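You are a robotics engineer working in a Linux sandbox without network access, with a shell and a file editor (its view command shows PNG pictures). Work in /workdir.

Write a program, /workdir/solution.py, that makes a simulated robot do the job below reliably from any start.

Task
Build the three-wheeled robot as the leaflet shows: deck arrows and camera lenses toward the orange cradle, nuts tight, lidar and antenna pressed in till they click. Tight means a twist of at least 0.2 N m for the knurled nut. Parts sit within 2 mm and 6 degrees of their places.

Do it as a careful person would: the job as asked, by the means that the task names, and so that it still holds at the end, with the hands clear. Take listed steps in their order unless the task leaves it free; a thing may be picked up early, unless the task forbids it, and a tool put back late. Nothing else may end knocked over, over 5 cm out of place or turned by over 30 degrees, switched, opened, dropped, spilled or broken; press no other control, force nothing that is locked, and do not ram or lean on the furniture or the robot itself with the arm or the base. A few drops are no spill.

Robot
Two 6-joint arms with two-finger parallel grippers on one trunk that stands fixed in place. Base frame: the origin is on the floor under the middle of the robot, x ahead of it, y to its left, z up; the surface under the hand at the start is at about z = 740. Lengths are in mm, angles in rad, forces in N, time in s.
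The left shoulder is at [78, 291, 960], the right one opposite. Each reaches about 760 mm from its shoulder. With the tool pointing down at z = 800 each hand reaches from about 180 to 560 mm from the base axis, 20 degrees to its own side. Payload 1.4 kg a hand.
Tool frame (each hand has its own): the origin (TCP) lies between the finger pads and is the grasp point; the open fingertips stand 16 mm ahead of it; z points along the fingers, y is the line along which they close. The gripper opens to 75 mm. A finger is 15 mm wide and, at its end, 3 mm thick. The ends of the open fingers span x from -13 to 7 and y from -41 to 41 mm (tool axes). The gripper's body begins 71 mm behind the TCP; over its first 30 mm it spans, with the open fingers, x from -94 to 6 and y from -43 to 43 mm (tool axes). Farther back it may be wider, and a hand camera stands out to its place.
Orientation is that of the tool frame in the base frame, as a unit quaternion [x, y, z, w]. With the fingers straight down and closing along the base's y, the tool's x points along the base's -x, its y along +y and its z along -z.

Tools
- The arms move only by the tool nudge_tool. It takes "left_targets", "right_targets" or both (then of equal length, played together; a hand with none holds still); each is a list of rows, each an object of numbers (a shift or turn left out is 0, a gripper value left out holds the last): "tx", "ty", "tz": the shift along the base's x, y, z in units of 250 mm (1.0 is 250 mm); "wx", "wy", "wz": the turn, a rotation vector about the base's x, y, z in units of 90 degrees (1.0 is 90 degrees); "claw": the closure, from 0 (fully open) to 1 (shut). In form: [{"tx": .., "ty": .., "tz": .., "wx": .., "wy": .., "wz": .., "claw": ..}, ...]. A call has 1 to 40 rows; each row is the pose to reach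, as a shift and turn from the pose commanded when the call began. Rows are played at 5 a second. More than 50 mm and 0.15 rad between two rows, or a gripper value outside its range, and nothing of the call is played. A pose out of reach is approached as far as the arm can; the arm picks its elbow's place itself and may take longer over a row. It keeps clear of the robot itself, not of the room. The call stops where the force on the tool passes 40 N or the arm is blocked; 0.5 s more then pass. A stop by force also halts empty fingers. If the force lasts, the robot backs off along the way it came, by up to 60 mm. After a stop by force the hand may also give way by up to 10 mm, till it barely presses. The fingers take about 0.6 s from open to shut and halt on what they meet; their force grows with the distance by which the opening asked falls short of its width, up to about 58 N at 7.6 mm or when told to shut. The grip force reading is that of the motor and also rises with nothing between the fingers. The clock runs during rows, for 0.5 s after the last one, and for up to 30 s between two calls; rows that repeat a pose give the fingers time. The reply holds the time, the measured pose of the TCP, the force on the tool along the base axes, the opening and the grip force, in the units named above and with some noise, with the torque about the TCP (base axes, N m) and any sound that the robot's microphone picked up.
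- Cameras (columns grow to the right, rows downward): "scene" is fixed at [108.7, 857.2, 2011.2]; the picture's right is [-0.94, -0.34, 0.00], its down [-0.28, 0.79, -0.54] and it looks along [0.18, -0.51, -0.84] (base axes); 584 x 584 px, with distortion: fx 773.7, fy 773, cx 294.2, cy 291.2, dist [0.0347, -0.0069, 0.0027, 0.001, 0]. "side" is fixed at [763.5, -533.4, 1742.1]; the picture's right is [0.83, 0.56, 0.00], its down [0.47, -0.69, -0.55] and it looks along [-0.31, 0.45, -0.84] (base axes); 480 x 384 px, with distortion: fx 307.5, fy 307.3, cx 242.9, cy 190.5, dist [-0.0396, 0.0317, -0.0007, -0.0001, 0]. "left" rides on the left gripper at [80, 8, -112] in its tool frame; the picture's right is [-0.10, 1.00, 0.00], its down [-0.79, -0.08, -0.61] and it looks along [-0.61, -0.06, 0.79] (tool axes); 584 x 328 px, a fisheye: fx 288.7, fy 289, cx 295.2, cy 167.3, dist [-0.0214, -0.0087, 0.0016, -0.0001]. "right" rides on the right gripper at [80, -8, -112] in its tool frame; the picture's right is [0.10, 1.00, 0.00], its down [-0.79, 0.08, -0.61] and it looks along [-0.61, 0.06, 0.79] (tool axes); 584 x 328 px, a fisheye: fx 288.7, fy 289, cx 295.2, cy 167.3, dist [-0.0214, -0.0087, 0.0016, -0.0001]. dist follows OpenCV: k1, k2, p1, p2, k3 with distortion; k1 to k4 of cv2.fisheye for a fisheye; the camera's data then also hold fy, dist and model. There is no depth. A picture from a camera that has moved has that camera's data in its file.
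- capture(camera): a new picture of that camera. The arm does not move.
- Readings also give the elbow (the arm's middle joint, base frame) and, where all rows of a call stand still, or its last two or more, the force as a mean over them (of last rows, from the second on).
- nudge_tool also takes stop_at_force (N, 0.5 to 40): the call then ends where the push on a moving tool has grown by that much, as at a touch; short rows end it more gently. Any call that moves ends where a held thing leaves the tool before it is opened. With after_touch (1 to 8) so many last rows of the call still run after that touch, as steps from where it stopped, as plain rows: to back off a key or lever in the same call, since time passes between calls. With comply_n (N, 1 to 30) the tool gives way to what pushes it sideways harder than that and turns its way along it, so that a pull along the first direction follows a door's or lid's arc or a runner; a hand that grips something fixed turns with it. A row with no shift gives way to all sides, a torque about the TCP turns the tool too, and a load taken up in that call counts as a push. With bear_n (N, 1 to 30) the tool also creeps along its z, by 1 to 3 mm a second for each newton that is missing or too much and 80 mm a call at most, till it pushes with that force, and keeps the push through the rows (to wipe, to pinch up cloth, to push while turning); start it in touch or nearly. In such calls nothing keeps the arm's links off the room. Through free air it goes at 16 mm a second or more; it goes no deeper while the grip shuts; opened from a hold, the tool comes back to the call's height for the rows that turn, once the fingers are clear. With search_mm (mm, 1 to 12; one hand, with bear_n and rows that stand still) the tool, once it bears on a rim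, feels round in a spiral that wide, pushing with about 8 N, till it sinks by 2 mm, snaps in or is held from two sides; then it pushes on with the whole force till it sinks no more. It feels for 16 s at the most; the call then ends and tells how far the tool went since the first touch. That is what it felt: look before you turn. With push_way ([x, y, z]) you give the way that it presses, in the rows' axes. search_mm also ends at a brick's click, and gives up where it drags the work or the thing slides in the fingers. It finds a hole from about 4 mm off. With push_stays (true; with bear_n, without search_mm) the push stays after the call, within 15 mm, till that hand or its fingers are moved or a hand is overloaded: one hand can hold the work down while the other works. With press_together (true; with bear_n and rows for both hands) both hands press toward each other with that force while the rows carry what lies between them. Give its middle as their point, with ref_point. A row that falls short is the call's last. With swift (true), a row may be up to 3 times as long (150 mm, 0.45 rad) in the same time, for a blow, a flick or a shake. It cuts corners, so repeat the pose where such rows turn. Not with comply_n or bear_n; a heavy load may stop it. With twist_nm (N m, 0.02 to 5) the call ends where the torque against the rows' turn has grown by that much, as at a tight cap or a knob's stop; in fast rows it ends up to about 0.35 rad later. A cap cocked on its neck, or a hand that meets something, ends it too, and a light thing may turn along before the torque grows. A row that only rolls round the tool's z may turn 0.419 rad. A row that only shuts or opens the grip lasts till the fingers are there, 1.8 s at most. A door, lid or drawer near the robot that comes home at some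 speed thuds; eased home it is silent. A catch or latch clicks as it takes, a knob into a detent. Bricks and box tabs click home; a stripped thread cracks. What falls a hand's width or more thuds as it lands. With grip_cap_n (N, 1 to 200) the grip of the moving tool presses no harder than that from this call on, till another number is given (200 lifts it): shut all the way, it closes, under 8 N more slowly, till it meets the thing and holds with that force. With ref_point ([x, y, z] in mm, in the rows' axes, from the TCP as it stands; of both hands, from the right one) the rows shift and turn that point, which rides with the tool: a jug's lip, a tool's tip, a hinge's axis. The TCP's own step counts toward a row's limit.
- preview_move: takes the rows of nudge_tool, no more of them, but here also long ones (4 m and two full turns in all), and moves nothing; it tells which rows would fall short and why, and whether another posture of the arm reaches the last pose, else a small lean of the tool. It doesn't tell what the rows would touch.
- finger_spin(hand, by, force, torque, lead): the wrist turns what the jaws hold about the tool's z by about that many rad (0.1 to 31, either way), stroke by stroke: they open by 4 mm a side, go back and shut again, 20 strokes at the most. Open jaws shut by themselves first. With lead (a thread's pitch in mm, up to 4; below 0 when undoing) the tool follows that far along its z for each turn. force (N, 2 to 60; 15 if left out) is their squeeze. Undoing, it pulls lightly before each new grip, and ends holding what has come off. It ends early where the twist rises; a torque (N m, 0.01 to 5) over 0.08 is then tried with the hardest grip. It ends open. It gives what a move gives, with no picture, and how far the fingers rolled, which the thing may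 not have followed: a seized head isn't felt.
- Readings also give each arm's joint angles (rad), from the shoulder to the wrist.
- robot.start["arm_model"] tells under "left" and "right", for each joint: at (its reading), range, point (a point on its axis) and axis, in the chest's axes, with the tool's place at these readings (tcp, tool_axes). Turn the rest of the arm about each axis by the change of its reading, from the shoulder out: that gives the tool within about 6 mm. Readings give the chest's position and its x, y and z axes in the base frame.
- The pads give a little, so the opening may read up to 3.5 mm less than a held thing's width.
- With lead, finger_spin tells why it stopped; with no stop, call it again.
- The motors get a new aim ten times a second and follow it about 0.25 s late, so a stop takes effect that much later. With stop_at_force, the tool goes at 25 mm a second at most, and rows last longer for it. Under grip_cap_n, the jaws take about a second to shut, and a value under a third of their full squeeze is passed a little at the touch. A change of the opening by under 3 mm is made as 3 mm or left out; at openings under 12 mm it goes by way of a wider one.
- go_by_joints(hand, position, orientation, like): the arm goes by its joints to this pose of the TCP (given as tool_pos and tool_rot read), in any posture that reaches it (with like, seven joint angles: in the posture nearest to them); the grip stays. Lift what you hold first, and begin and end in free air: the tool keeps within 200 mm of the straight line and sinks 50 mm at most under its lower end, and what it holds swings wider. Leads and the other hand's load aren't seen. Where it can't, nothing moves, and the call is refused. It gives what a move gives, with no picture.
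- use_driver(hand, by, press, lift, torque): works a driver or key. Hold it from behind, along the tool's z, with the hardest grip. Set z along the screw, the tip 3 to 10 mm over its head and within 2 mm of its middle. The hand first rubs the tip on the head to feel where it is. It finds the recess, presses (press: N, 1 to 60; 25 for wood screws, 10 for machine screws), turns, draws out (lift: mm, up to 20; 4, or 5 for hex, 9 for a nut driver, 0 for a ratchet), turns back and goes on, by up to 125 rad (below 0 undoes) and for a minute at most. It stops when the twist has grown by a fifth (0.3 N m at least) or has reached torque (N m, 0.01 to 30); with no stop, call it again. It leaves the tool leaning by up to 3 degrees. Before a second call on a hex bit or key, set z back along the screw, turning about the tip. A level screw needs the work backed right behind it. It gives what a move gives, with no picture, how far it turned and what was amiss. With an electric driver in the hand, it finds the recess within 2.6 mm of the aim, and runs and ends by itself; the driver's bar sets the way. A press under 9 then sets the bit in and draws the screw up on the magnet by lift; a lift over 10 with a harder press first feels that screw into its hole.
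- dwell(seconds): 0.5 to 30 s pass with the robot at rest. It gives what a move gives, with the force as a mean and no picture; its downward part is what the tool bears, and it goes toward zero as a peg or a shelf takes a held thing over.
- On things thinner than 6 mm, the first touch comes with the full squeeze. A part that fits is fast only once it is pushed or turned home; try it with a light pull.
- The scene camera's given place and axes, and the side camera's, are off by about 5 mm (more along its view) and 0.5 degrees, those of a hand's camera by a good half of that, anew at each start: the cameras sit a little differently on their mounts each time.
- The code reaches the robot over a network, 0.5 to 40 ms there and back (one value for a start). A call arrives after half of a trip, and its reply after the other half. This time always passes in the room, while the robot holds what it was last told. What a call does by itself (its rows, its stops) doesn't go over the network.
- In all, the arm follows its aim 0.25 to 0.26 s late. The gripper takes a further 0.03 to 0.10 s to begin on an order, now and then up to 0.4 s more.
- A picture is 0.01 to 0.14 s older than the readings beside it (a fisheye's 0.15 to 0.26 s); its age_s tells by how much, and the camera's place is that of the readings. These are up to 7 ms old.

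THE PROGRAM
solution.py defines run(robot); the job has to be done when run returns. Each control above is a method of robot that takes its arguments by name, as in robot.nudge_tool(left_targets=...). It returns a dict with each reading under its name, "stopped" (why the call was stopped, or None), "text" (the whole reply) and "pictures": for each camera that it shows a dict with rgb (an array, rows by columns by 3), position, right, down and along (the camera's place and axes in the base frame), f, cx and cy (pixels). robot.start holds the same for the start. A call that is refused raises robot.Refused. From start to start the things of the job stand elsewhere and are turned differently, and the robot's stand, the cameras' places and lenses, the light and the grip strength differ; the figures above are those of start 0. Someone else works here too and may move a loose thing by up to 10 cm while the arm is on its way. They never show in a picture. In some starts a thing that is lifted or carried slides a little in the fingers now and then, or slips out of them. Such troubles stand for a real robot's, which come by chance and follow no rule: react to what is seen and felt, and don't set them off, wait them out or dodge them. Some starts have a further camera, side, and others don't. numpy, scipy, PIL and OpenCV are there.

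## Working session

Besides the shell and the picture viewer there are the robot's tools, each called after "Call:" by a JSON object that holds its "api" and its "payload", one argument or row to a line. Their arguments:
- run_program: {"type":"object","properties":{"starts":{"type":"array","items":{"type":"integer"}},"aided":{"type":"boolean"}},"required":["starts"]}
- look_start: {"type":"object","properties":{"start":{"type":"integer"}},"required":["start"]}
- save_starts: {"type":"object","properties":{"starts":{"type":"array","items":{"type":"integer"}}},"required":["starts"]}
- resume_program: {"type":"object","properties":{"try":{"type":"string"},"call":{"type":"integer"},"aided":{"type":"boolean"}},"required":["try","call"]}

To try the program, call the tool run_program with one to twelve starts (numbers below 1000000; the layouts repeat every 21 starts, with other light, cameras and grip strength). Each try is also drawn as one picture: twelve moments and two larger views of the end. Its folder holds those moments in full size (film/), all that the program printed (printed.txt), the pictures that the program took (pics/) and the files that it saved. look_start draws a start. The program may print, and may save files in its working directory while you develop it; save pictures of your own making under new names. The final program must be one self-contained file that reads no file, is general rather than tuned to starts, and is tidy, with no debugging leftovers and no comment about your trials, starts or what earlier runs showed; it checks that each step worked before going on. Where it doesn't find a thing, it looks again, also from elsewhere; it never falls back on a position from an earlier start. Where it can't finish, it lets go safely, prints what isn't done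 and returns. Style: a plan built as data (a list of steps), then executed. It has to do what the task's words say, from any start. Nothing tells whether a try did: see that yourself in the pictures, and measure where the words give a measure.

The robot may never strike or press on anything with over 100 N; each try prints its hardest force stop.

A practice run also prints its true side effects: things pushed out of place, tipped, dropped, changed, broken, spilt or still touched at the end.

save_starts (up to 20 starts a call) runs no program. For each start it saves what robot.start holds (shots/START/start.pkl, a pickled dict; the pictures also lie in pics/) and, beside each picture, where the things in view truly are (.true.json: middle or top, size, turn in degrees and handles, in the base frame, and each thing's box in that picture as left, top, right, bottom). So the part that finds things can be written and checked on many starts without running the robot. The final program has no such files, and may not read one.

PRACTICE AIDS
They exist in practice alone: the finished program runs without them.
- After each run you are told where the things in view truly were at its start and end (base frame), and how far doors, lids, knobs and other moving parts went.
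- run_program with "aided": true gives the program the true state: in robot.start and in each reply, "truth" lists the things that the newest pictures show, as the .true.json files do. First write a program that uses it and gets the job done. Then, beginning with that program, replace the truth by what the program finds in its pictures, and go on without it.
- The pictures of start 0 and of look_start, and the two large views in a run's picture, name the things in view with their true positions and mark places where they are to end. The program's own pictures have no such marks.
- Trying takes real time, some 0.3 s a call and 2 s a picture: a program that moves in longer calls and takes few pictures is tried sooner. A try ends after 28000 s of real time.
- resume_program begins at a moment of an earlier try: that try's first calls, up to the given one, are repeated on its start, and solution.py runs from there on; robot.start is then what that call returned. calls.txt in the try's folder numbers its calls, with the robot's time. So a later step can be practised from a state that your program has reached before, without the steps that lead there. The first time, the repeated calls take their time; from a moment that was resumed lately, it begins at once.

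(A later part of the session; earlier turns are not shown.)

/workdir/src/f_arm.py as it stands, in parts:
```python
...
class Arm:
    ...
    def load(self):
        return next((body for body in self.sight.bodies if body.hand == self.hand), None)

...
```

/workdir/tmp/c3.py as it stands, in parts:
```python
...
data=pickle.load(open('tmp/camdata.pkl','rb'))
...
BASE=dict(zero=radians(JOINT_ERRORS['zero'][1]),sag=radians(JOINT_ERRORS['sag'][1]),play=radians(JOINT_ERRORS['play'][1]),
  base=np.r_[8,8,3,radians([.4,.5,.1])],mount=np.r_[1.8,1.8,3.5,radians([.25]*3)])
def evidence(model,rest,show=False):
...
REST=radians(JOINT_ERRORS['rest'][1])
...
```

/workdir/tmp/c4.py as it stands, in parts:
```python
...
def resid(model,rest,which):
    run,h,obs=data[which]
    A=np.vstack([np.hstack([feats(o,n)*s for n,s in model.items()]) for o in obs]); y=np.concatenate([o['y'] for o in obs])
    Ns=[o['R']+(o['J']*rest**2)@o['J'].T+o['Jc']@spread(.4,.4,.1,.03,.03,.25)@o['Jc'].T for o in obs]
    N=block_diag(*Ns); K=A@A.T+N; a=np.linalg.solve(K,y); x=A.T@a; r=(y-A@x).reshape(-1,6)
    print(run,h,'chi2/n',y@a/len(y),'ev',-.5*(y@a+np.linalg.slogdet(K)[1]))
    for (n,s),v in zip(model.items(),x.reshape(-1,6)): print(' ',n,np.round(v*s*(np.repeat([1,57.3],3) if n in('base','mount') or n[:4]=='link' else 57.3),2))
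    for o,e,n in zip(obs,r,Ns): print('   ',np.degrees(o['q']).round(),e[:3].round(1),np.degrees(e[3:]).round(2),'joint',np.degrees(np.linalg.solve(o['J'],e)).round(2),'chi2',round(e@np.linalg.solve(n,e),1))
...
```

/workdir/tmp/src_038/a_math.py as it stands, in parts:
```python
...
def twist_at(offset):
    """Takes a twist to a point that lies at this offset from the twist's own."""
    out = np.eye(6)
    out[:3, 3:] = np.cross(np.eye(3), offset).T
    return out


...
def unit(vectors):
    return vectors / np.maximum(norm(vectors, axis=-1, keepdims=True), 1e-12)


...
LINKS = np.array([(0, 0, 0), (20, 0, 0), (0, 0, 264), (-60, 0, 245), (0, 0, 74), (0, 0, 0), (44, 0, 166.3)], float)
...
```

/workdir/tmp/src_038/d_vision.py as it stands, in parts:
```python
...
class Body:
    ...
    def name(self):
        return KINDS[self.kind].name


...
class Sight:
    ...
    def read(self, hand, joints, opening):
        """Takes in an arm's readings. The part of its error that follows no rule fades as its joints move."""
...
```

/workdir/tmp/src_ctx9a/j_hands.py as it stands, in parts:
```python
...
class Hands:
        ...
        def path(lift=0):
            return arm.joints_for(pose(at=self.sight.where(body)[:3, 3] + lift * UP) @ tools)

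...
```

```bash
cd /workdir && ls shots | head -50; cat > tmp/s1.py <<'E'
import pickle,glob,numpy as np,os
np.set_printoptions(precision=1,suppress=True,linewidth=200)
for d in sorted(glob.glob('shots/*'),key=lambda d:int(os.path.basename(d))):
    s=pickle.load(open(d+'/start.pkl','rb'))
    print(os.path.basename(d).rjust(4), np.array(s['left_tool_pos']), np.degrees(s['left_joint angles']), np.array(s['right_tool_pos']), np.degrees(s['right_joint angles']), 'side' in s['pictures'])
E
python tmp/s1.py; cat tmp/rp4.py; cat src/a_math.py | sed -n 60,153p
```

```text
0
1
10
11
12
13
14
15
16
17
18
19
2
20
21
22
23
24
25
26
27
28
29
3
30
31
32
33
34
35
36
37
38
39
4
5
6
7
8
9
   0 [298.2 151.8 979.3] [27.9 10.   0.  93.8 76.  90.3 27.2] [ 274.1 -448.9  977.5] [-29.9   6.3   0.   98.6  75.8  90.4 -29. ] True
   1 [264.8  68.5 980.1] [43.1 14.8  0.  87.8 77.3 90.3 42.3] [ 335.2 -206.8  980. ] [16.8 14.3  0.  88.6 78.2 90.8 16.1] True
   2 [293.3 154.3 980.5] [27.4  8.9  0.  95.  76.  89.1 26.6] [ 270.8 -443.7  976. ] [-29.1   5.5   0.  100.   75.6  90.8 -28.3] True
   3 [267.1  63.1 980.8] [43.8 15.7  0.  86.3 77.5 90.8 42.8] [ 246.  -484.1  977.7] [-38.7   5.    0.  100.   75.   90.1 -37.9] True
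   4 [301.7 137.8 980.2] [29.3 12.3  0.  91.  76.7 89.2 28.6] [ 261.  -462.9 1021.1] [-33.5   5.5   0.   89.5  85.   90.5 -32.6] True
   5 [290.8 162.3 981.1] [26.3  7.3  0.  96.5 75.8 89.2 25.6] [ 265.  -462.7 1006.1] [-32.7   6.1   0.   92.3  81.9  90.9 -32. ] True
   6 [295.7 149.6 980.3] [28.   9.9  0.  93.8 76.2 89.2 27.1] [ 278.  -440.6  977. ] [-28.1   6.6   0.   98.6  76.   90.4 -27.2] True
   7 [262.5  79.8 980.7] [42.2 12.5  0.  90.4 76.7 90.6 41.3] [ 227.1 -501.7  980.1] [-43.4   3.9   0.  100.6  75.   90.6 -42.6] True
   8 [308.9 127.  980.4] [30.8 14.9  0.  87.5 77.5 90.2 30. ] [ 270.9 -452.9 1007.9] [-30.6   5.8   0.   92.3  81.9  90.7 -30. ] True
   9 [317.6 112.2 980. ] [32.3 18.1  0.  83.4 78.2 90.7 31.6] [ 243.7 -487.9  977.3] [-39.5   5.6   0.   99.4  75.4  90.2 -38.7] True
  10 [304.  127.9 980.5] [30.5 14.4  0.  88.3 77.7 89.2 29.6] [ 272.4 -452.3  977.5] [-30.5   6.2   0.   98.7  75.6  90.6 -29.8] True
  11 [ 289.8  170.7 1020.2] [25.7  7.   0.  87.8 84.9 90.7 25. ] [ 280.2 -436.  1018.8] [-26.9   6.6   0.   88.9  85.1  90.8 -26. ] True
  12 [274.  442.6 978.4] [-28.7   5.6   0.   99.3  75.7  90.6 -27.9] [ 303.8 -137.  1015. ] [29.6 13.4  0.  81.5 85.  90.  28.8] True
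  13 [293.1 157.9 980. ] [26.8  8.5  0.  95.5 75.9 89.2 26.3] [ 274.6 -448.3  977.7] [-29.8   6.4   0.   98.5  75.9  90.2 -29. ] True
  14 [311.2 119.8 979.9] [31.4 16.1  0.  86.2 77.6 89.9 30.7] [ 272.5 -449.9  977. ] [-30.2   6.3   0.   98.9  75.7  90.3 -29.3] True
  15 [306.3 130.8 981.8] [30.5 13.8  0.  88.6 77.3 90.2 29.4] [ 261.4 -462.2 1007.4] [-33.4   6.    0.   92.2  82.8  90.3 -32.7] True
  16 [305.2 136.7 980.6] [29.7 12.9  0.  90.  76.9 90.3 29. ] [ 257.6 -468.2  976.9] [-34.4   5.5   0.   99.7  75.5  90.8 -33.7] True
  17 [295.9 153.6 979.6] [27.7  9.5  0.  94.3 76.2 89.9 26.9] [ 278.7 -432.5  975.9] [-26.5   5.9   0.   99.5  75.7  90.5 -25.8] True
  18 [311.3 120.5 979.9] [31.5 16.2  0.  86.  77.7 90.2 30.6] [ 247.9 -480.2  978. ] [-38.    4.9   0.   99.9  75.3  89.9 -37.2] True
  19 [332.4 211.9 980.5] [15.3 12.1  0.  91.  76.7 89.4 14.8] [ 280.3 -429.1  977.7] [-25.9   5.9   0.   99.1  76.1  90.4 -25.3] True
  20 [ 257.8  465.1 1003.3] [-34.4   4.8   0.   94.4  80.9  90.1 -33.6] [ 269.4 -459.3  977.1] [-32.1   6.1   0.   99.   75.1  90.3 -31.3] True
  21 [307.9 132.3 979.5] [30.1 13.9  0.  89.  76.9 90.3 29.4] [ 274.  -447.8  978. ] [-29.8   6.3   0.   98.6  75.9  90.1 -28.9] True
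  22 [266.6  61.  980.8] [43.9 16.2  0.  85.8 77.8 90.4 43. ] [ 247.3 -482.6  976.6] [-37.9   5.1   0.  100.2  74.8  90.8 -37.1] True
  23 [287.2 168.4 979.8] [25.8  6.2  0.  98.  75.5 89.7 25.1] [ 271.8 -444.2  976. ] [-29.1   5.6   0.   99.9  75.4  90.8 -28.3] True
  24 [315.1 112.  979.8] [32.4 17.9  0.  83.8 78.1 90.4 31.5] [ 246.  -484.3  977.6] [-38.7   5.    0.  100.   75.   90.1 -37.9] True
  25 [ 300.7  144.9 1005.6] [28.5 11.6  0.  85.9 82.3 89.8 28. ] [ 301.9 -136.6  979.8] [29.5 12.5  0.  90.7 76.7 89.2 28.5] True
  26 [316.7 106.9 981.8] [33.  18.4  0.  82.6 78.5 90.3 31.9] [ 261.3 -459.9  978. ] [-32.6   5.6   0.   99.5  76.1  90.9 -31.9] True
  27 [329.  216.4 979.9] [14.6 11.3  0.  92.2 76.5 89.3 14.1] [ 279.  -439.8 1008. ] [-27.8   6.2   0.   91.7  82.4  90.5 -27. ] True
  28 [287.4 418.9 978.4] [-23.5   6.4   0.   98.5  76.4  90.4 -22.7] [ 335.5 -210.4  979.3] [16.  13.1  0.  90.  76.9 90.6 15.4] True
  29 [ 304.8  131.9 1005.2] [30.  13.9  0.  83.3 82.8 89.4 29.2] [ 269.3 -452.9  976.4] [-30.8   6.1   0.   99.2  75.7  90.6 -30.2] True
  30 [ 309.1  124.8 1005.2] [30.8 15.3  0.  81.4 82.8 89.7 29.8] [ 295.8 -150.7  979.7] [27.8  9.7  0.  94.1 76.1 89.2 27. ] True
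  31 [289.2 161.5 979.1] [27.   8.8  0.  95.6 77.1 90.  26.3] [ 270.4 -449.9  976.4] [-30.2   5.4   0.   99.8  75.1  90.7 -29.4] True
  32 [328.1 223.7 979.2] [14.1 10.5  0.  93.1 76.1 90.6 13.6] [ 279.3 -435.4  998.7] [-26.9   6.    0.   94.2  80.5  90.7 -26. ] True
  33 [ 261.3   72.  1025.2] [42.6 14.3  0.  78.1 86.9 89.3 41.7] [ 245.4 -477.4 1021.6] [-37.7   4.1   0.   90.9  84.5  90.2 -37.1] True
  34 [290.3 163.4 979.8] [26.1  7.4  0.  96.8 75.7 89.2 25.7] [ 273.6 -447.8  977.8] [-29.8   6.3   0.   98.5  76.1  90.3 -29. ] True
  35 [305.3 132.4 979.7] [29.9 13.5  0.  89.5 76.8 89.6 29.3] [ 270.8 -448.2  976.7] [-30.1   6.1   0.   99.1  76.   90.3 -29.2] True
  36 [ 299.9  147.5 1007.3] [28.6 11.1  0.  86.1 82.5 90.5 27.6] [ 293.8 -162.8 1009.7] [26.7  8.3  0.  88.8 82.5 90.5 26. ] True
  37 [ 251.5  102.  1028.1] [39.7  8.5  0.  84.5 86.7 89.3 39. ] [ 257.5 -467.8  977. ] [-34.4   5.4   0.   99.7  75.4  90.8 -33.7] True
  38 [322.9 225.8 979.8] [13.2  9.5  0.  94.4 76.2 89.2 12.9] [ 281.2 -435.5  977.4] [-26.9   6.7   0.   98.3  76.1  90.4 -26.2] True
  39 [ 263.2   79.1 1023.5] [42.1 14.   0.  78.8 87.1 90.4 41.3] [ 248.9 -481.4  977. ] [-38.1   5.1   0.   99.9  75.1  89.8 -37.3] True
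"""rp4.py RUN checkpoint stop step [SRC]: replays a resumed or whole run, drawing the chassis after every shot"""
import sys,glob,re
SRC=sys.argv[5] if len(sys.argv)>5 else '/workdir/src'
exec(open('/workdir/dev/dv.py').read().replace("'/workdir/src/*.py'","SRC+'/*.py'")); ECHO=False
run,cp,stop,k=sys.argv[1],int(sys.argv[2]),int(sys.argv[3]),int(sys.argv[4])
base=int(re.match(r'\[(\d+)',open(rundir(run)+'/notes.txt').read())[1]); base=base if base>20 else 0
L=tape(run); R=Replay(L,cp-base,stop-base); eyes=state(run,cp); eyes.rig.robot=R; H=Hands(eyes); S=eyes.sight
ims=[]
orig=Eyes.shoot
def shoot(self,camera):
    p=orig(self,camera)
    ims.append(draw(S,p,[self.chassis]+[b for b in S.bodies if b.kind==PLAN[k].kind],1.7,f'{R.i+base} {camera}'))
    print(R.i+base,camera,'chassis',S.where(self.chassis)[:3,3].round(1),'zero',np.degrees(S.belief.values[camera,'zero']).round(2),'rest',np.degrees(S.belief.values[camera,'rest']).round(2),'q',np.degrees(S.postures[camera].joints).round())
    return p
Eyes.shoot=shoot
try: H.place(PLAN[k])
except Replay.End: pass
print('\n'.join(n for n in _NOTES if 'fit' in n and 'chassis' in n)[-3500:])
sheet(ims[-int(os.environ.get('N',4)):],2)

def spin(vector):
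    return Rotation.from_rotvec(vector).as_matrix()


def twisted(frame, twist):
    """The frame shifted by twist[:3] and turned about its own origin by twist[3:], in its parent's axes."""
    return pose(spin(twist[..., 3:]) @ frame[:3, :3], frame[:3, 3] + twist[..., :3])


def twist_between(start, end):
    return np.r_[end[:3, 3] - start[:3, 3], Rotation.from_matrix(end[:3, :3] @ start[:3, :3].T).as_rotvec()]


def twist_at(offset):
    """Takes a twist to a point that lies at this offset from the twist's own."""
    out = np.eye(6)
    out[:3, 3:] = np.cross(np.eye(3), offset).T
    return out


def twist_axes(frame):
    return np.kron(np.eye(2), frame[:3, :3])


def unit(vectors):
    return vectors / np.maximum(norm(vectors, axis=-1, keepdims=True), 1e-12)


def spread(*sigmas):
    """Covariance of a pose from its spread in x, y, z (mm) and about x, y, z (degrees)."""
    return np.diag(np.r_[sigmas[:3], radians(sigmas[3:])] ** 2)


# ---------------------------------------------------------------- arm geometry

SIDE = {"left": -1, "right": 1}
JOINT_LOW = np.array([-2.55, -1.535, 0.035, -1.535, -1.535, -2.059])
JOINT_HIGH = np.array([2.55, 2.059, 3.054, 1.535, 1.535, 2.059])
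LINKS = np.array([(0, 0, 0), (20, 0, 0), (0, 0, 264), (-60, 0, 245), (0, 0, 74), (0, 0, 0), (44, 0, 166.3)], float)
JOINT_AXES = "zyyyxz"


def arm_base(hand):
    return np.array([60.0, -300.0 * SIDE[hand], 960.0])


def arm_frames(hand, joints):
    """The frames of the six joints and of the tool."""
    frame, frames = pose(at=arm_base(hand)), []
    for k, axis in enumerate(JOINT_AXES):
        frame = frame @ pose(at=LINKS[k]) @ turn(axis, joints[..., k])
        frames.append(frame)
    return frames + [frame @ pose(at=LINKS[6])]


def tool_at(hand, joints):
    return arm_frames(hand, joints)[-1]


def jacobian(hand, joints, point):
    frames = arm_frames(hand, joints)
    axes = np.array([frame[:3, "xyz".index(axis)] for frame, axis in zip(frames, JOINT_AXES)])
    levers = point - np.array([frame[:3, 3] for frame in frames[:6]])
    return np.vstack([np.cross(axes, levers).T, axes.T])


def joints_for(hand, tool):
    """Joint angles for tool poses; nan where the arm is too short."""
    wrist = tool[..., :3, 3] - tool[..., :3, :3] @ LINKS[6] - arm_base(hand)
    heading = np.arctan2(wrist[..., 1], wrist[..., 0])
    m = turn("z", -heading) @ tool
    pitch = np.arctan2(m[..., 0, 2], m[..., 2, 2]) % (2 * np.pi)
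    out = np.hypot(wrist[..., 0], wrist[..., 1]) - LINKS[1, 0] - LINKS[4, 2] * np.sin(pitch)
    high = wrist[..., 2] - LINKS[4, 2] * np.cos(pitch)
    upper, fore = norm(LINKS[2]), norm(LINKS[3])
    cosine = (out ** 2 + high ** 2 - upper ** 2 - fore ** 2) / (2 * upper * fore)
    bend = np.arccos(np.where(abs(cosine) <= 1, cosine, np.nan))
    shoulder = np.arctan2(out, high) - np.arctan2(fore * np.sin(bend), upper + fore * np.cos(bend))
    elbow = bend + np.arctan2(-LINKS[3, 0], LINKS[3, 2])
    return np.stack([heading, shoulder, elbow, pitch - shoulder - elbow,
                     -np.arcsin(np.clip(m[..., 1, 2], -1, 1)), np.arctan2(m[..., 1, 0], m[..., 1, 1])], -1)


def gravity_load(hand, joints):
    """Roughly the arm's own weight on each joint, N m."""
    frames = arm_frames(hand, joints)
    masses = [(1, 1.4, (0, 0, 132)), (2, 1.0, (-45, 0, 125)), (3, 0.45, (45, 0, 65)), (5, 0.9, (3, 0, 50))]
    load = np.zeros(6)
    for link, mass, middle in masses:
        load[:link + 1] -= 0.00981 * mass * jacobian(hand, joints, carry(frames[link], middle))[2, :link + 1]
    return load
```

```bash
cd /workdir && cat tmp/c7.py; echo ------; cat tmp/c2.py; echo ------; cat tmp/c3.py; echo -----; cat tmp/c4.py; echo -----; cat tmp/c11.py
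```

```text
"""c7.py RUN stop STATE-RUN n: camera poses against the chassis from the pictures alone"""
import sys,re
exec(open('/workdir/dev/dv.py').read()); ECHO=False
out=[]
run=sys.argv[1]; stop=int(sys.argv[2])
base=int(re.match(r'\[(\d+)',open(rundir(run)+'/notes.txt').read())[1]); base=base if base>20 else 0
eyes=state(sys.argv[3],int(sys.argv[4])); S=eyes.sight
for b in list(S.bodies):
    if b.kind not in ('chassis','jig','racks','trunk','leaflet'): S.forget(b)
F=Feed(run,eyes.rig); 
if not base: eyes.rig.take_in(F.start)
C=S.where(eyes.chassis); ch=eyes.chassis; WIDE=spread(10,10,15,3,3,3)
while (p:=F.next()) and F.i+base<=stop:
    if p.camera in HANDS:
        prior=S.belief; S.belief=prior.copy()
        S.belief.loosen(p,np.diag(radians([.4,.5,.6,1.5,.8,.8])**2))
        e=S.edges(p,ch)
        if e is not None and len(e.index)>130 and S.fit(p,ch,0.5):
            before=S.where(ch)
            for it in range(4):
                e=S.edges(p,ch,600); S.search(p,e,4); I,g,sh=S.match(e,WIDE,4)
                S.belief.values[ch]=twisted(S.belief.values[ch],np.linalg.solve(I+np.linalg.inv(WIDE),g))
            T=C@inverse(S.where(ch))@S.where(p); cov=np.linalg.inv(I+np.linalg.inv(WIDE))
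            out.append(dict(call=F.i+base,hand=p.camera,q=p.posture.joints,play=p.posture.factors[p.camera,'play'],read=p.read_pose,T=T,cov=cov,C=C,share=sh))
            tw=twist_between(before,S.where(ch))
            print(F.i+base,p.camera,round(sh,2),len(e.index),np.degrees(p.posture.joints).round(),tw[:3].round(1),np.degrees(tw[3:]).round(2),'sd',(np.sqrt(np.diag(cov))*np.repeat([1,57.3],3)).round(2))
        S.belief=prior
    S.forget(p)
pickle.dump(out,open(f'tmp/cam_{run}.pkl','wb'))
------
import sys,re
exec(open('/workdir/dev/dv.py').read()); ECHO=False
SETS=[(('035',),('035',512)),(('027',),('027',424)),(('029',),('029',583)),(('031','034'),('034',234)),(('037','038'),('037',464))]+eval(os.environ.get('MORE','[]'))
data=[]
for runs,st in SETS:
    S=state(*st).sight; rows=[r for run in runs for r in pickle.load(open(f'tmp/cam_{run}.pkl','rb')) if r['share']>0.56]
    for h in HANDS:
        kept=[]
        for r in rows:
            if r['hand']==h and all(abs(r['q']-k['q']).max()>radians(7) for k in kept): kept.append(r)
        V=S.belief.values; obs=[]
        for r in kept:
            q=r['q']; g=gravity_load(h,q); err=V[h,'zero']+V[h,'sag']*g+V[h,'play']*r['play']
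            stand=V[h,'base']@pose(at=-arm_base(h)); nom=inverse(tool_at(h,q))@r['read']
            parent=stand@tool_at(h,q+err)@nom; P=parent@V[h,'mount']
            J=twist_axes(stand)@jacobian(h,q+err,carry(inverse(stand),P[:3,3]))
            Jb=twist_at(P[:3,3]-V[h,'base'][:3,3]); Jm=twist_axes(parent); Jc=twist_at(P[:3,3]-r['C'][:3,3])
            y=twist_between(P,r['T'])+J@(err-radians(JOINT_ERRORS['sag'][0])*g-radians(JOINT_ERRORS['play'][0])*r['play'])
            y+=Jb@twist_between(pose(at=arm_base(h))@turn('y',radians(-.85)),V[h,'base'])+Jm@twist_between(np.eye(4),V[h,'mount'])
            frames=[stand@f for f in arm_frames(h,q+err)]
            obs.append(dict(call=r['call'],y=y,J=J,Jb=Jb,Jm=Jm,Jc=Jc,q=q,g=g,play=r['play'],R=Jc@r['cov']@Jc.T,frames=frames,P=P))
        data.append((runs[0],h,obs)); print(runs,h,len(obs))
pickle.dump(data,open('tmp/camdata.pkl','wb'))
------
exec(open('/workdir/dev/dv.py').read()); ECHO=False
from scipy.linalg import block_diag
from scipy.optimize import minimize
data=pickle.load(open('tmp/camdata.pkl','rb'))
MID=radians([0,40,90,30,0,0])
def feats(o,name):
    q=o['q']; J=o['J']
    if name=='zero': return J
    if name=='sag': return J*o['g']
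    if name=='play': return J*o['play']
    if name=='slope': return J*(q-MID)
    if name=='quad': return J*(q-MID)**2
    if name[:3] in('sin','cos'): return J*getattr(np,name[:3])(int(name[3:])*q)
    if name=='base': return o['Jb']*np.repeat([1,1],3)
    if name=='mount': return o['Jm']
    if name[:4]=='link':
        f=o['frames'][int(name[4])]; return twist_at(o['P'][:3,3]-f[:3,3])@twist_axes(f)
BASE=dict(zero=radians(JOINT_ERRORS['zero'][1]),sag=radians(JOINT_ERRORS['sag'][1]),play=radians(JOINT_ERRORS['play'][1]),
  base=np.r_[8,8,3,radians([.4,.5,.1])],mount=np.r_[1.8,1.8,3.5,radians([.25]*3)])
def evidence(model,rest,show=False):
    tot=[]
    for run,h,obs in data:
        if not obs: continue
        A=np.vstack([np.hstack([feats(o,n)*s for n,s in model.items()]) for o in obs]); y=np.concatenate([o['y'] for o in obs])
        N=block_diag(*[o['R']+(o['J']*rest**2)@o['J'].T+o['Jc']@spread(.4,.4,.1,.03,.03,.25)@o['Jc'].T for o in obs])
        K=A@A.T+N; a=np.linalg.solve(K,y); tot.append(-.5*(y@a+np.linalg.slogdet(K)[1]))
        if show:
            x=(A.T@a).reshape(-1,6); print(run,h,len(obs),'chi2/n',round(y@a/len(y),2),' '.join(f"{n} {np.round(v*s*(np.repeat([1,57.3],3) if n in('base','mount') or n[:4]=='link' else 57.3),2)}" for (n,s),v in zip(model.items(),x) if n in show))
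    return np.array(tot)
REST=radians(JOINT_ERRORS['rest'][1])
if __name__=='__main__':
    e0=evidence(BASE,REST,('zero','base'))
    def t(label,extra,rest=REST):
        e=evidence({**BASE,**extra},rest)-e0; print(label,round(e.sum(),1),e.round(0))
    for f in (.5,.7,1.5): t(f'rest x{f}',{},REST*f)
    for j in range(6):
        one=np.eye(6)[j]
        for s in (.5,1.5): t(f'slope{j+1} {s}',dict(slope=one*radians(s)))
        t(f'quad{j+1}',dict(quad=one*radians(.7)))
        for k in (1,2,3): t(f'harm{k} j{j+1}',{f'sin{k}':one*radians(.8/k),f'cos{k}':one*radians(.8/k)})
        t(f'sag j{j+1}',dict(sag=BASE['sag']*(1+3*one)))
        t(f'zero j{j+1}',dict(zero=BASE['zero']*(1+2*one)))
    for k in range(6): t(f'link{k} mm',{f'link{k}':np.r_[2,2,2,0,0,0]}); t(f'link{k} deg',{f'link{k}':np.r_[0,0,0,radians([.4]*3)]})
-----
exec(open('/workdir/tmp/c3.py').read().split("if __name__")[0])
def resid(model,rest,which):
    run,h,obs=data[which]
    A=np.vstack([np.hstack([feats(o,n)*s for n,s in model.items()]) for o in obs]); y=np.concatenate([o['y'] for o in obs])
    Ns=[o['R']+(o['J']*rest**2)@o['J'].T+o['Jc']@spread(.4,.4,.1,.03,.03,.25)@o['Jc'].T for o in obs]
    N=block_diag(*Ns); K=A@A.T+N; a=np.linalg.solve(K,y); x=A.T@a; r=(y-A@x).reshape(-1,6)
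    print(run,h,'chi2/n',y@a/len(y),'ev',-.5*(y@a+np.linalg.slogdet(K)[1]))
    for (n,s),v in zip(model.items(),x.reshape(-1,6)): print(' ',n,np.round(v*s*(np.repeat([1,57.3],3) if n in('base','mount') or n[:4]=='link' else 57.3),2))
    for o,e,n in zip(obs,r,Ns): print('   ',np.degrees(o['q']).round(),e[:3].round(1),np.degrees(e[3:]).round(2),'joint',np.degrees(np.linalg.solve(o['J'],e)).round(2),'chi2',round(e@np.linalg.solve(n,e),1))
resid(BASE,REST,8)
resid({**BASE,'zero':BASE['zero']*3,'mount':BASE['mount']*4,'base':BASE['base']*3,'sag':BASE['sag']*3},REST,8)
resid(BASE,REST,6);resid(BASE,REST,7)
-----
exec(open('/workdir/tmp/c4.py').read().split("resid(BASE,REST,8)")[0])
data[8][2][:]=[o for k,o in enumerate(data[8][2]) if k not in (13,14)]
f0=feats
def feats(o,name):
    if name[:4]=='late': return o['Jc']*(o['call']>int(name[4:]))
    return f0(o,name)
L=lambda j,s=15:{f'link{j}':np.r_[s,s,s,0,0,0]}
J=np.r_[1,1,0,0,0,radians(1)]
B={**BASE,'base':np.r_[20,20,10,radians([.4,.5,.1])],'zero':radians([.6,.8,.9,6,3,3]),'late62':J,'late110':J,'late200':J}
e0=evidence(B,REST,('zero','base'))
for m in (L(1),{**L(1),**L(2)},{**L(1),**L(3)}):
    print((evidence({**B,**m},REST,('zero','base','link0','link1','link2','link3','link4','link5'))-e0).round())
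for run in ('035','029','031','037'):
    r=tape(run)[0][2]; print(run,[np.degrees(r[h+'_joint angles']).round() for h in HANDS],r['chest position'],[r[h+'_tool_pos'] for h in HANDS])
    print([np.round(j['point'],1).tolist() for j in r['arm_model']['left']['joints']] if isinstance(r['arm_model']['left'],dict) and 'joints' in r['arm_model']['left'] else r['arm_model']['left'])
```

```bash
cd /workdir && cat > tmp/c12.py <<'E'
exec(open('/workdir/tmp/c4.py').read().split("resid(BASE,REST,8)")[0])
data[8][2][:]=[o for k,o in enumerate(data[8][2]) if k not in (13,14)]
f0=feats
def JT(o):
    t=o['frames'][-1][:3,3]
    return twist_at(t-o['P'][:3,3])@o['J']
def feats(o,name):
    if name[:4]=='late': return o['Jc']*(o['call']>int(name[4:]))
    if name=='zeroT': return JT(o)*np.array([1,1,1,0,0,0])[:,None]
    if name=='zeroR': return o['J']-JT(o)*np.array([1,1,1,0,0,0])[:,None]
    return f0(o,name)
J=np.r_[1,1,0,0,0,radians(1)]
B={**BASE,'late62':J,'late110':J,'late200':J}
e0=evidence(B,REST)
def t(label,m,show=()):
    print('==',label); e=evidence({**B,**m},REST,show)-e0; print(round(e.sum()),e.round())
t('loose base/zero',{'base':np.r_[20,20,10,radians([.4,.5,.1])],'zero':radians([.6,.8,.9,4,3,3])},('zero','base'))
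t('very loose zero',{'zero':radians([4,4,4,4,3,3])},('zero','base'))
t('very loose zero, tight base',{'zero':radians([4,4,4,4,3,3]),'base':np.r_[2,2,2,radians([.4,.5,.1])]},('zero','base'))
t('zeroT',{'zero':radians([.6,.6,.7,4,3,3]),'zeroT':radians([0,0,0,4,3,3])},('zero','zeroT','base'))
t('zeroR',{'zero':radians([.6,.6,.7,.7,.7,.7]),'zeroR':radians([0,0,0,4,3,3])},('zero','zeroR','base'))
E
OMP_NUM_THREADS=1 python tmp/c12.py
```

```text
== loose base/zero
035 left 11 chi2/n 0.32 zero [-0.34  0.38 -0.14 -0.76 -0.48  3.01] base [-5.8   1.27 -1.78 -0.02  0.02 -0.01]
035 right 11 chi2/n 0.42 zero [-0.07  0.5  -0.   -1.83  1.12  2.8 ] base [-10.54   3.83   0.91  -0.1   -0.03  -0.  ]
027 left 11 chi2/n 0.29 zero [-0.51  0.34  0.02 -0.89 -0.62  2.49] base [ 1.85  1.12 -1.02  0.03 -0.12 -0.01]
027 right 14 chi2/n 0.45 zero [ 0.22 -0.08  0.29 -1.76  1.18  2.76] base [-3.85  3.3  -1.77  0.1  -0.03  0.01]
029 left 8 chi2/n 0.71 zero [ 0.16  0.66  0.42 -0.06  1.23 -0.87] base [2.88 3.99 5.14 0.16 0.02 0.  ]
029 right 7 chi2/n 0.33 zero [ 0.25  0.56  0.23 -0.18  0.51  2.2 ] base [ 0.73 -3.7  -1.48 -0.15 -0.35  0.01]
031 left 19 chi2/n 0.66 zero [-2.04  0.66  0.16 -1.64 -0.15  0.96] base [ 0.11 18.35  0.5   0.04 -0.26 -0.06]
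031 right 15 chi2/n 0.91 zero [-1.65  0.79 -0.47  4.19  2.23 -0.45] base [-1.02 19.54 -2.81  0.09  0.   -0.05]
037 left 18 chi2/n 2.21 zero [-0.03 -0.41  1.66 -8.09  0.24  1.59] base [-17.71   3.8   14.43   0.18   0.55  -0.  ]
037 right 13 chi2/n 0.47 zero [-0.75  0.3   0.14  0.33 -1.88  2.77] base [ 6.63  0.68 -1.7  -0.29 -0.23 -0.02]
-16 [-3. -3. -4. -3. -3. -3. -2.  0.  9. -3.]
== very loose zero
035 left 11 chi2/n 0.32 zero [-0.39  0.56 -0.17 -0.85 -0.49  3.  ] base [-5.91  1.6  -1.04 -0.03  0.   -0.  ]
035 right 11 chi2/n 0.44 zero [-0.06  0.68 -0.08 -1.8   1.1   2.81] base [-10.51   3.54   0.75  -0.06  -0.1   -0.  ]
027 left 11 chi2/n 0.27 zero [-0.57  0.49  0.02 -0.96 -0.62  2.47] base [ 1.87  1.53 -0.4   0.02 -0.14 -0.  ]
027 right 14 chi2/n 0.45 zero [ 0.26 -0.08  0.44 -1.86  1.19  2.78] base [-3.67  3.14 -1.2   0.09 -0.02  0.  ]
029 left 8 chi2/n 0.73 zero [ 0.22  0.93  0.1   0.29  1.23 -0.83] base [ 2.22  3.68  3.01  0.08 -0.11  0.  ]
029 right 7 chi2/n 0.31 zero [ 0.26  0.86  0.23 -0.28  0.52  2.18] base [ 0.26 -3.92 -0.65 -0.11 -0.41 -0.  ]
031 left 19 chi2/n 0.59 zero [-2.21  0.81  0.14 -1.65 -0.17  0.92] base [ 0.24 19.15  0.67 -0.   -0.33 -0.  ]
031 right 15 chi2/n 0.86 zero [-1.84  1.38 -0.87  4.16  2.2  -0.52] base [-2.74 19.63 -1.35  0.13 -0.03 -0.  ]
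037 left 18 chi2/n 2.32 zero [-0.1  -1.41  2.11 -7.66  0.26  1.51] base [-15.19   3.22   8.76   0.22   0.53   0.  ]
037 right 13 chi2/n 0.46 zero [-0.89  0.52  0.11  0.25 -1.88  2.72] base [ 5.55  1.11 -0.87 -0.27 -0.23 -0.  ]
-33 [-5. -5. -5. -5. -5. -5.  1.  1.  1. -4.]
== very loose zero, tight base
035 left 11 chi2/n 0.42 zero [-0.48  0.29  0.05 -0.87 -0.5   2.94] base [-4.45  1.72 -1.58  0.    0.04 -0.  ]
035 right 11 chi2/n 0.7 zero [ 0.42  0.04  0.31 -1.75  1.05  3.11] base [-6.52  1.67 -0.22 -0.16 -0.09  0.  ]
027 left 11 chi2/n 0.28 zero [-0.45  0.59 -0.09 -0.95 -0.63  2.54] base [ 0.9   0.87 -0.21  0.01 -0.13 -0.  ]
027 right 14 chi2/n 0.5 zero [ 0.44 -0.1   0.51 -1.91  1.21  2.86] base [-2.68  2.08 -0.95  0.1  -0.02  0.  ]
029 left 8 chi2/n 0.79 zero [ 0.43  0.96 -0.16  0.54  1.15 -0.65] base [ 0.76  2.1   1.75  0.01 -0.04  0.  ]
029 right 7 chi2/n 0.36 zero [ 0.05  0.72  0.47 -0.34  0.62  2.01] base [-0.17 -2.1  -0.47  0.01 -0.39  0.  ]
031 left 19 chi2/n 1.1 zero [-1.57  0.34  0.4  -1.67 -0.18  1.15] base [-0.44 13.04 -0.53 -0.02 -0.2  -0.  ]
031 right 15 chi2/n 1.51 zero [-1.16  1.9  -0.65  3.92  2.18 -0.25] base [ 0.37 12.74  0.46  0.04 -0.19 -0.  ]
037 left 18 chi2/n 2.74 zero [-0.26 -2.55  2.52 -7.27  0.3   1.4 ] base [-10.82   2.98   3.8    0.27   0.55   0.  ]
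037 right 13 chi2/n 0.52 zero [-1.01  0.97 -0.21  0.22 -1.88  2.66] base [ 3.45  1.05  0.13 -0.24 -0.25 -0.  ]
-108 [ -6. -11.  -3.  -5.  -4.  -4. -26. -26. -19.  -4.]
== zeroT
035 left 11 chi2/n 0.31 zero [-0.36  0.39 -0.1  -0.81 -0.45  3.03] base [-5.72  1.09 -1.37  0.04  0.04 -0.01] zeroT [ 0.    0.    0.    0.12 -0.14 -1.63]
035 right 11 chi2/n 0.42 zero [-0.05  0.3   0.01 -1.69  1.11  2.87] base [-10.59   3.53  -0.14  -0.09  -0.05  -0.  ] zeroT [ 0.    0.    0.   -0.22 -0.02 -2.06]
027 left 11 chi2/n 0.27 zero [-0.49  0.39 -0.04 -0.95 -0.7   2.52] base [ 2.    0.76 -0.3   0.03 -0.02 -0.01] zeroT [ 0.    0.    0.    0.26  0.05 -0.22]
027 right 14 chi2/n 0.44 zero [ 0.24  0.1   0.24 -1.86  1.22  2.73] base [-3.39  3.29 -0.91  0.12  0.01  0.01] zeroT [ 0.    0.    0.    0.25 -0.08  1.31]
029 left 8 chi2/n 0.59 zero [ 0.3   0.29 -0.11  0.95  1.29 -0.73] base [-0.01  3.44  0.15  0.13 -0.06  0.01] zeroT [ 0.    0.    0.   -0.94 -0.37  0.5 ]
029 right 7 chi2/n 0.33 zero [ 0.2   0.39  0.28 -0.13  0.67  2.13] base [ 0.69 -4.3  -1.56 -0.06 -0.22  0.01] zeroT [ 0.    0.    0.   -0.19 -0.45 -0.42]
031 left 19 chi2/n 0.7 zero [-2.    0.47  0.18 -1.57 -0.12  0.95] base [-0.02 17.79 -0.11  0.07 -0.25 -0.06] zeroT [ 0.    0.    0.   -0.08 -0.09  0.27]
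031 right 15 chi2/n 0.98 zero [-1.59  0.77 -0.36  4.08  2.29 -0.45] base [-0.03 19.18 -1.49  0.09  0.07 -0.04] zeroT [ 0.    0.    0.    0.29 -0.18  0.21]
037 left 18 chi2/n 2.31 zero [ 0.2  -1.02  1.62 -7.56  0.23  1.87] base [-16.97   3.96   8.54   0.1    0.41   0.01] zeroT [ 0.    0.    0.   -0.5   0.98 -0.18]
037 right 13 chi2/n 0.48 zero [-0.78  0.33  0.11  0.29 -1.85  2.72] base [ 6.64  0.35 -1.04 -0.29 -0.16 -0.02] zeroT [ 0.    0.    0.    0.07 -0.2   0.96]
-40 [-5. -5. -5. -5. -1. -4. -6. -4.  1. -5.]
== zeroR
035 left 11 chi2/n 0.32 zero [-0.31  0.4  -0.22 -0.44 -0.41  0.18] base [-5.32  1.06 -1.67  0.03  0.07 -0.01] zeroR [ 0.    0.    0.   -0.25 -0.04  2.94]
035 right 11 chi2/n 0.53 zero [-0.05  0.28 -0.17 -1.5   0.92  0.1 ] base [-9.99  3.42 -1.25 -0.09 -0.06 -0.  ] zeroR [0.   0.   0.   0.1  0.17 2.79]
027 left 11 chi2/n 0.31 zero [-0.47  0.37 -0.1  -0.56 -0.57  0.28] base [ 2.19  0.78 -0.75  0.01 -0.01 -0.01] zeroR [ 0.    0.    0.   -0.29 -0.14  2.32]
027 right 14 chi2/n 0.55 zero [ 0.22  0.13  0.08 -1.24  1.    0.47] base [-3.05  3.41 -1.36  0.14  0.05  0.01] zeroR [ 0.    0.    0.   -0.44  0.25  2.28]
029 left 8 chi2/n 0.61 zero [ 0.3   0.29 -0.13  0.01  0.64 -0.03] base [-0.57  2.91  0.18  0.13 -0.06  0.01] zeroR [ 0.    0.    0.    0.98  0.65 -0.71]
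029 right 7 chi2/n 0.33 zero [ 0.19  0.42  0.23 -0.19  0.11  0.19] base [ 0.97 -4.32 -1.63 -0.08 -0.23  0.01] zeroR [0.   0.   0.   0.11 0.54 1.97]
031 left 19 chi2/n 0.75 zero [-2.01  0.48  0.13 -1.43 -0.21  0.14] base [ 0.36 17.72 -0.2   0.08 -0.21 -0.06] zeroR [ 0.    0.    0.   -0.06  0.08  0.82]
031 right 15 chi2/n 1.34 zero [-1.63  0.63  0.19  3.03  1.66 -0.04] base [-1.4  17.01 -1.57  0.15 -0.01 -0.05] zeroR [ 0.    0.    0.    0.53  0.59 -0.43]
037 left 18 chi2/n 3.27 zero [ 0.13 -0.88  0.93 -6.34  0.88  0.19] base [-14.73   2.7    6.58   0.26   0.45   0.  ] zeroR [ 0.    0.    0.   -0.32 -0.56  1.59]
037 right 13 chi2/n 0.58 zero [-0.74  0.31  0.17  0.34 -1.33  0.44] base [ 6.25  2.32 -0.73 -0.33 -0.17 -0.02] zeroR [ 0.    0.    0.   -0.17 -0.53  2.38]
-91 [ -2.  -5.  -3.  -6.   1.  -1.  -5. -17. -47.  -6.]
```

```bash
cd /workdir && cat > tmp/c13.py <<'E'
exec(open('/workdir/tmp/c12.py').read().split("t('loose base")[0])
M={**B,'base':np.r_[20,20,10,radians([.4,.5,.1])],'zero':radians([.6,.8,.9,4,3,3])}
print([o['call'] for o in data[8][2]])
resid(M,REST,8)
f1=feats
def feats(o,name):
    if name=='len':
        F=o['frames']; out=np.zeros((6,6))
        out[:3,0]=F[1][:3,2]; out[:3,1]=F[2][:3,:3]@unit(LINKS[3]); out[:3,2]=F[3][:3,2]; out[:3,3]=F[4][:3,2]; out[:3,4]=F[0][:3,0]; out[:3,5]=F[0][:3,1]
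        return out/57.3
    return f1(o,name)
for s in (2,4,8):
  for mask in ([1,0,0,0,0,0],[0,1,0,0,0,0],[1,1,0,0,0,0],[1,1,1,1,1,1]):
    t(f'len {s} {mask}',{'len':np.array(mask)*s*57.3,'zero':radians([.6,.8,.9,3.5,2.2,2.6]),'base':np.r_[10,10,4,radians([.4,.5,.1])]})
resid({**M,'len':np.array([1,1,0,0,0,0])*8*57.3},REST,8)
E
OMP_NUM_THREADS=1 python tmp/c13.py
```

```text
[3, 9, 12, 15, 72, 91, 146, 150, 190, 364, 374, 394, 429, 121, 135, 169, 215, 271]
037 left chi2/n 2.2130453122631897 ev 90.40421912630843
  zero [-0.03 -0.41  1.66 -8.09  0.24  1.59]
  sag [ 0.    0.08  0.01 -0.35  0.26  0.  ]
  play [ 0.    0.08  0.07  0.23 -0.09  0.02]
  base [-17.71   3.8   14.43   0.18   0.55  -0.  ]
  mount [-0.84 -5.08  3.8   0.02  0.19  0.2 ]
  late62 [103.66 -48.73   0.     0.     0.     0.03]
  late110 [ 28.93 -62.56   0.     0.     0.     0.27]
  late200 [20.75 10.36  0.    0.    0.   -0.36]
    [-34.  -9. 100.  68.  -0.   0.] [-2.5  0.2 -0.6] [ 0.22  0.3  -0.12] joint [-0.32 -0.27  0.44  0.2  -0.1  -0.18] chi2 4.8
    [-25.  37.  65.  65.  -4. -73.] [-3.   1.2  0.2] [-0.1  -0.31  0.09] joint [-0.02 -1.13  1.79 -0.97 -0.08 -0.1 ] chi2 8.1
    [-29.  42.  53.  77.   9.  -8.] [ 1.7  0.7 -2.5] [ 0.01 -0.44  0.05] joint [ 0.14 -0.01  0.45 -0.79 -0.19  0.15] chi2 9.7
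    [-11.  36.  68.  71.  23.  62.] [-0.6 -1.5  1.4] [ 0.19 -0.05 -0.16] joint [-0.26 -0.15  0.    0.12 -0.21 -0.06] chi2 3.7
    [ 7. 37. 94. 37.  3.  7.] [-0.1 -0.6  1. ] [0.2  0.14 0.12] joint [-0.09 -0.04 -0.13  0.27 -0.27 -0.13] chi2 1.5
    [ 22.  27. 103.  40.   6.  19.] [1.1 1.1 1.3] [0.25 0.07 0.07] joint [ 0.05  0.16 -0.54  0.36 -0.25  0.06] chi2 2.8
    [-28.  45.  75.  53.  -7. -28.] [-3.7 -0.   1. ] [ 0.16 -0.05 -0.05] joint [-0.25 -0.8   1.17 -0.32 -0.2  -0.16] chi2 18.1
    [ 18.  39. 111. -13.  16.  35.] [-1.4  3.   2.2] [0.15 0.01 0.02] joint [ 0.42 -0.4   0.09  0.38  0.21  0.38] chi2 3.6
    [-32.  64.  51.  34.   3.  32.] [4.5 0.2 0.4] [ 0.05  0.17 -0.12] joint [ 0.26  1.33 -2.72  1.58  0.27  0.28] chi2 25.3
    [ 44.  34. 111.  11.  36.  30.] [-4.5  7.  -0.7] [-0.76  0.75 -0.06] joint [ 1.2   1.02 -1.74  2.56  0.67  1.32] chi2 13.4
    [ 40.  30. 122.  -8.  28.  30.] [-8.2  7.9  5.2] [0.15 0.78 0.39] joint [ 1.57 -0.78 -0.57  2.55  0.35  1.47] chi2 9.1
    [-1. 28. 87. 58. 10. 75.] [-10.4  -8.3   5.3] [ 1.25 -0.45  0.72] joint [-1.41 -2.44  3.01 -1.32 -1.71 -1.81] chi2 22.1
    [41. 38. 96. 30. 29. 34.] [-3.4  5.5  1.4] [-0.26  0.29 -0.24] joint [ 0.83  0.34 -0.99  1.57  0.42  1.12] chi2 5.7
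    [21. 49. 75. 41. 18. 38.] [2.7 3.5 3.9] [ 0.36 -0.1  -0.14] joint [ 0.19  0.35 -1.56  1.12 -0.16  0.44] chi2 6.7
    [-39.  38.  96.  27.   9.  18.] [-4.3 -1.  -0.3] [ 0.06 -0.25 -0.4 ] joint [-0.6  -0.6   1.14 -0.72 -0.27 -0.1 ] chi2 36.0
    [-11.  56.  60.  42.  41.  79.] [ 4.2  1.2 -0.4] [-0.09 -0.14 -0.21] joint [ 0.25  1.03 -1.88  1.03  0.26  0.5 ] chi2 18.3
    [-20.  57.  57.  56. -36. -78.] [ 2.3  0.7 -0.1] [-0.27 -0.41 -0.35] joint [ 0.19  0.1  -0.06 -0.86  0.25  0.6 ] chi2 9.2
    [-32.  50.  48.  62. -18.  65.] [ 0.2  0.2 -0.8] [-0.18 -0.31  0.09] joint [ 0.03 -0.15  0.46 -0.65 -0.03 -0.05] chi2 2.4
== len 2 [1, 0, 0, 0, 0, 0]
29 [-2. -1. -2. -2. -1. -1.  1.  1. 37. -2.]
== len 2 [0, 1, 0, 0, 0, 0]
-2 [-2. -1. -2. -2. -1. -1.  0.  2.  5. -2.]
== len 2 [1, 1, 0, 0, 0, 0]
27 [-2. -2. -2. -2. -1. -1.  1.  2. 37. -2.]
== len 2 [1, 1, 1, 1, 1, 1]
25 [-3. -3. -3. -3. -1. -2.  0.  2. 40. -3.]
== len 4 [1, 0, 0, 0, 0, 0]
33 [-2. -2. -2. -2. -1. -1.  0.  1. 44. -2.]
== len 4 [0, 1, 0, 0, 0, 0]
-7 [-2. -2. -2. -2. -1. -2.  0.  2.  5. -2.]
== len 4 [1, 1, 0, 0, 0, 0]
27 [-3. -3. -3. -3. -2. -2.  0.  2. 44. -3.]
== len 4 [1, 1, 1, 1, 1, 1]
15 [-5. -5. -5. -6. -2. -4. -2.  0. 48. -5.]
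== len 8 [1, 0, 0, 0, 0, 0]
29 [-3. -2. -3. -3. -2. -2. -0.  1. 45. -3.]
== len 8 [0, 1, 0, 0, 0, 0]
-13 [-3. -2. -3. -3. -2. -2. -0.  1.  4. -3.]
== len 8 [1, 1, 0, 0, 0, 0]
17 [-5. -4. -4. -5. -3. -3. -1.  1. 46. -4.]
== len 8 [1, 1, 1, 1, 1, 1]
-13 [-8. -8. -8. -9. -4. -6. -6. -3. 48. -8.]
037 left chi2/n 1.4573519213495645 ev 127.4413127401133
  zero [ 0.   -0.32  2.   -7.86  0.11  1.65]
  sag [ 0.   -0.    0.03 -0.21  0.13  0.  ]
  play [-0.04  0.05  0.04  0.25 -0.08  0.04]
  base [-19.92   3.59   1.23   0.1    0.59   0.  ]
  mount [-0.39 -3.87  3.74  0.01  0.19  0.18]
  late62 [ 41.94 -24.96   0.     0.     0.    -0.03]
  late110 [-48.04   3.76   0.     0.     0.     0.24]
  late200 [51.24 -0.85  0.    0.    0.   -0.29]
  len [38160.67 -8749.57     0.       0.       0.       0.  ]
    [-34.  -9. 100.  68.  -0.   0.] [ 4.2 -3.9  1.1] [-0.06 -0.04 -0.19] joint [-0.24  1.2  -1.25 -0.02  0.01 -0.06] chi2 11.6
    [-25.  37.  65.  65.  -4. -73.] [-2.6  1.1  0.1] [-0.1  -0.22  0.08] joint [-0.01 -0.97  1.55 -0.82 -0.04 -0.09] chi2 6.0
    [-29.  42.  53.  77.   9.  -8.] [ 0.4  1.2 -2.1] [ 0.04 -0.35  0.01] joint [ 0.12 -0.39  1.03 -0.9  -0.17  0.16] chi2 5.2
    [-11.  36.  68.  71.  23.  62.] [-0.9 -0.5  1.2] [ 0.19  0.01 -0.1 ] joint [-0.13 -0.21  0.12  0.13 -0.19  0.  ] chi2 2.4
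    [ 7. 37. 94. 37.  3.  7.] [-0.2 -1.6  0.2] [0.17 0.03 0.18] joint [-0.21 -0.09  0.12 -0.03 -0.28 -0.32] chi2 2.1
    [ 22.  27. 103.  40.   6.  19.] [ 3.  -0.3  0.3] [ 0.25 -0.06  0.03] joint [-0.26  0.4  -0.68  0.11 -0.28 -0.22] chi2 4.7
    [-28.  45.  75.  53.  -7. -28.] [-3.2 -0.3  0.7] [0.15 0.01 0.11] joint [-0.22 -0.64  0.97 -0.22 -0.2  -0.29] chi2 12.5
    [ 18.  39. 111. -13.  16.  35.] [-1.   0.5  0.9] [ 0.14 -0.11  0.1 ] joint [ 0.08 -0.26  0.3  -0.17 -0.08  0.06] chi2 0.7
    [-32.  64.  51.  34.   3.  32.] [2.3 2.3 0.7] [ 0.14  0.39 -0.11] joint [ 0.34  0.54 -1.27  1.14  0.34  0.31] chi2 10.1
    [ 44.  34. 111.  11.  36.  30.] [-2.5  3.4 -1.8] [-0.73  0.63  0.  ] joint [ 0.65  0.91 -1.13  1.56  0.41  0.63] chi2 8.0
    [ 40.  30. 122.  -8.  28.  30.] [-5.2  4.8  3.9] [0.25 0.58 0.29] joint [ 0.92 -0.61 -0.33  1.68  0.01  0.96] chi2 4.8
    [-1. 28. 87. 58. 10. 75.] [-7.  -9.4  4.7] [ 1.21 -0.55  0.66] joint [-1.57 -1.76  2.13 -1.23 -1.7  -1.91] chi2 17.2
    [41. 38. 96. 30. 29. 34.] [-2.1  1.7  0.4] [-0.29  0.23 -0.17] joint [ 0.36  0.11 -0.31  0.82  0.27  0.52] chi2 3.8
    [21. 49. 75. 41. 18. 38.] [1.4 0.1 3.5] [ 0.28 -0.03  0.01] joint [-0.11 -0.08 -0.65  0.6  -0.28 -0.01] chi2 5.0
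    [-39.  38.  96.  27.   9.  18.] [-3.2 -0.6 -1.7] [ 0.08 -0.21 -0.41] joint [-0.46 -0.28  0.97 -0.8  -0.2   0.03] chi2 20.3
    [-11.  56.  60.  42.  41.  79.] [ 2.6  0.5 -0.9] [-0.06  0.07 -0.17] joint [ 0.13  0.82 -1.4   0.85  0.2   0.32] chi2 8.9
    [-20.  57.  57.  56. -36. -78.] [1.2 1.1 0.2] [-0.29 -0.27 -0.28] joint [ 0.2  -0.13  0.3  -0.82  0.3   0.51] chi2 4.0
    [-32.  50.  48.  62. -18.  65.] [ 0.8  1.3 -0.7] [-0.17 -0.16  0.03] joint [ 0.18 -0.16  0.43 -0.52  0.12  0.11] chi2 2.7
```

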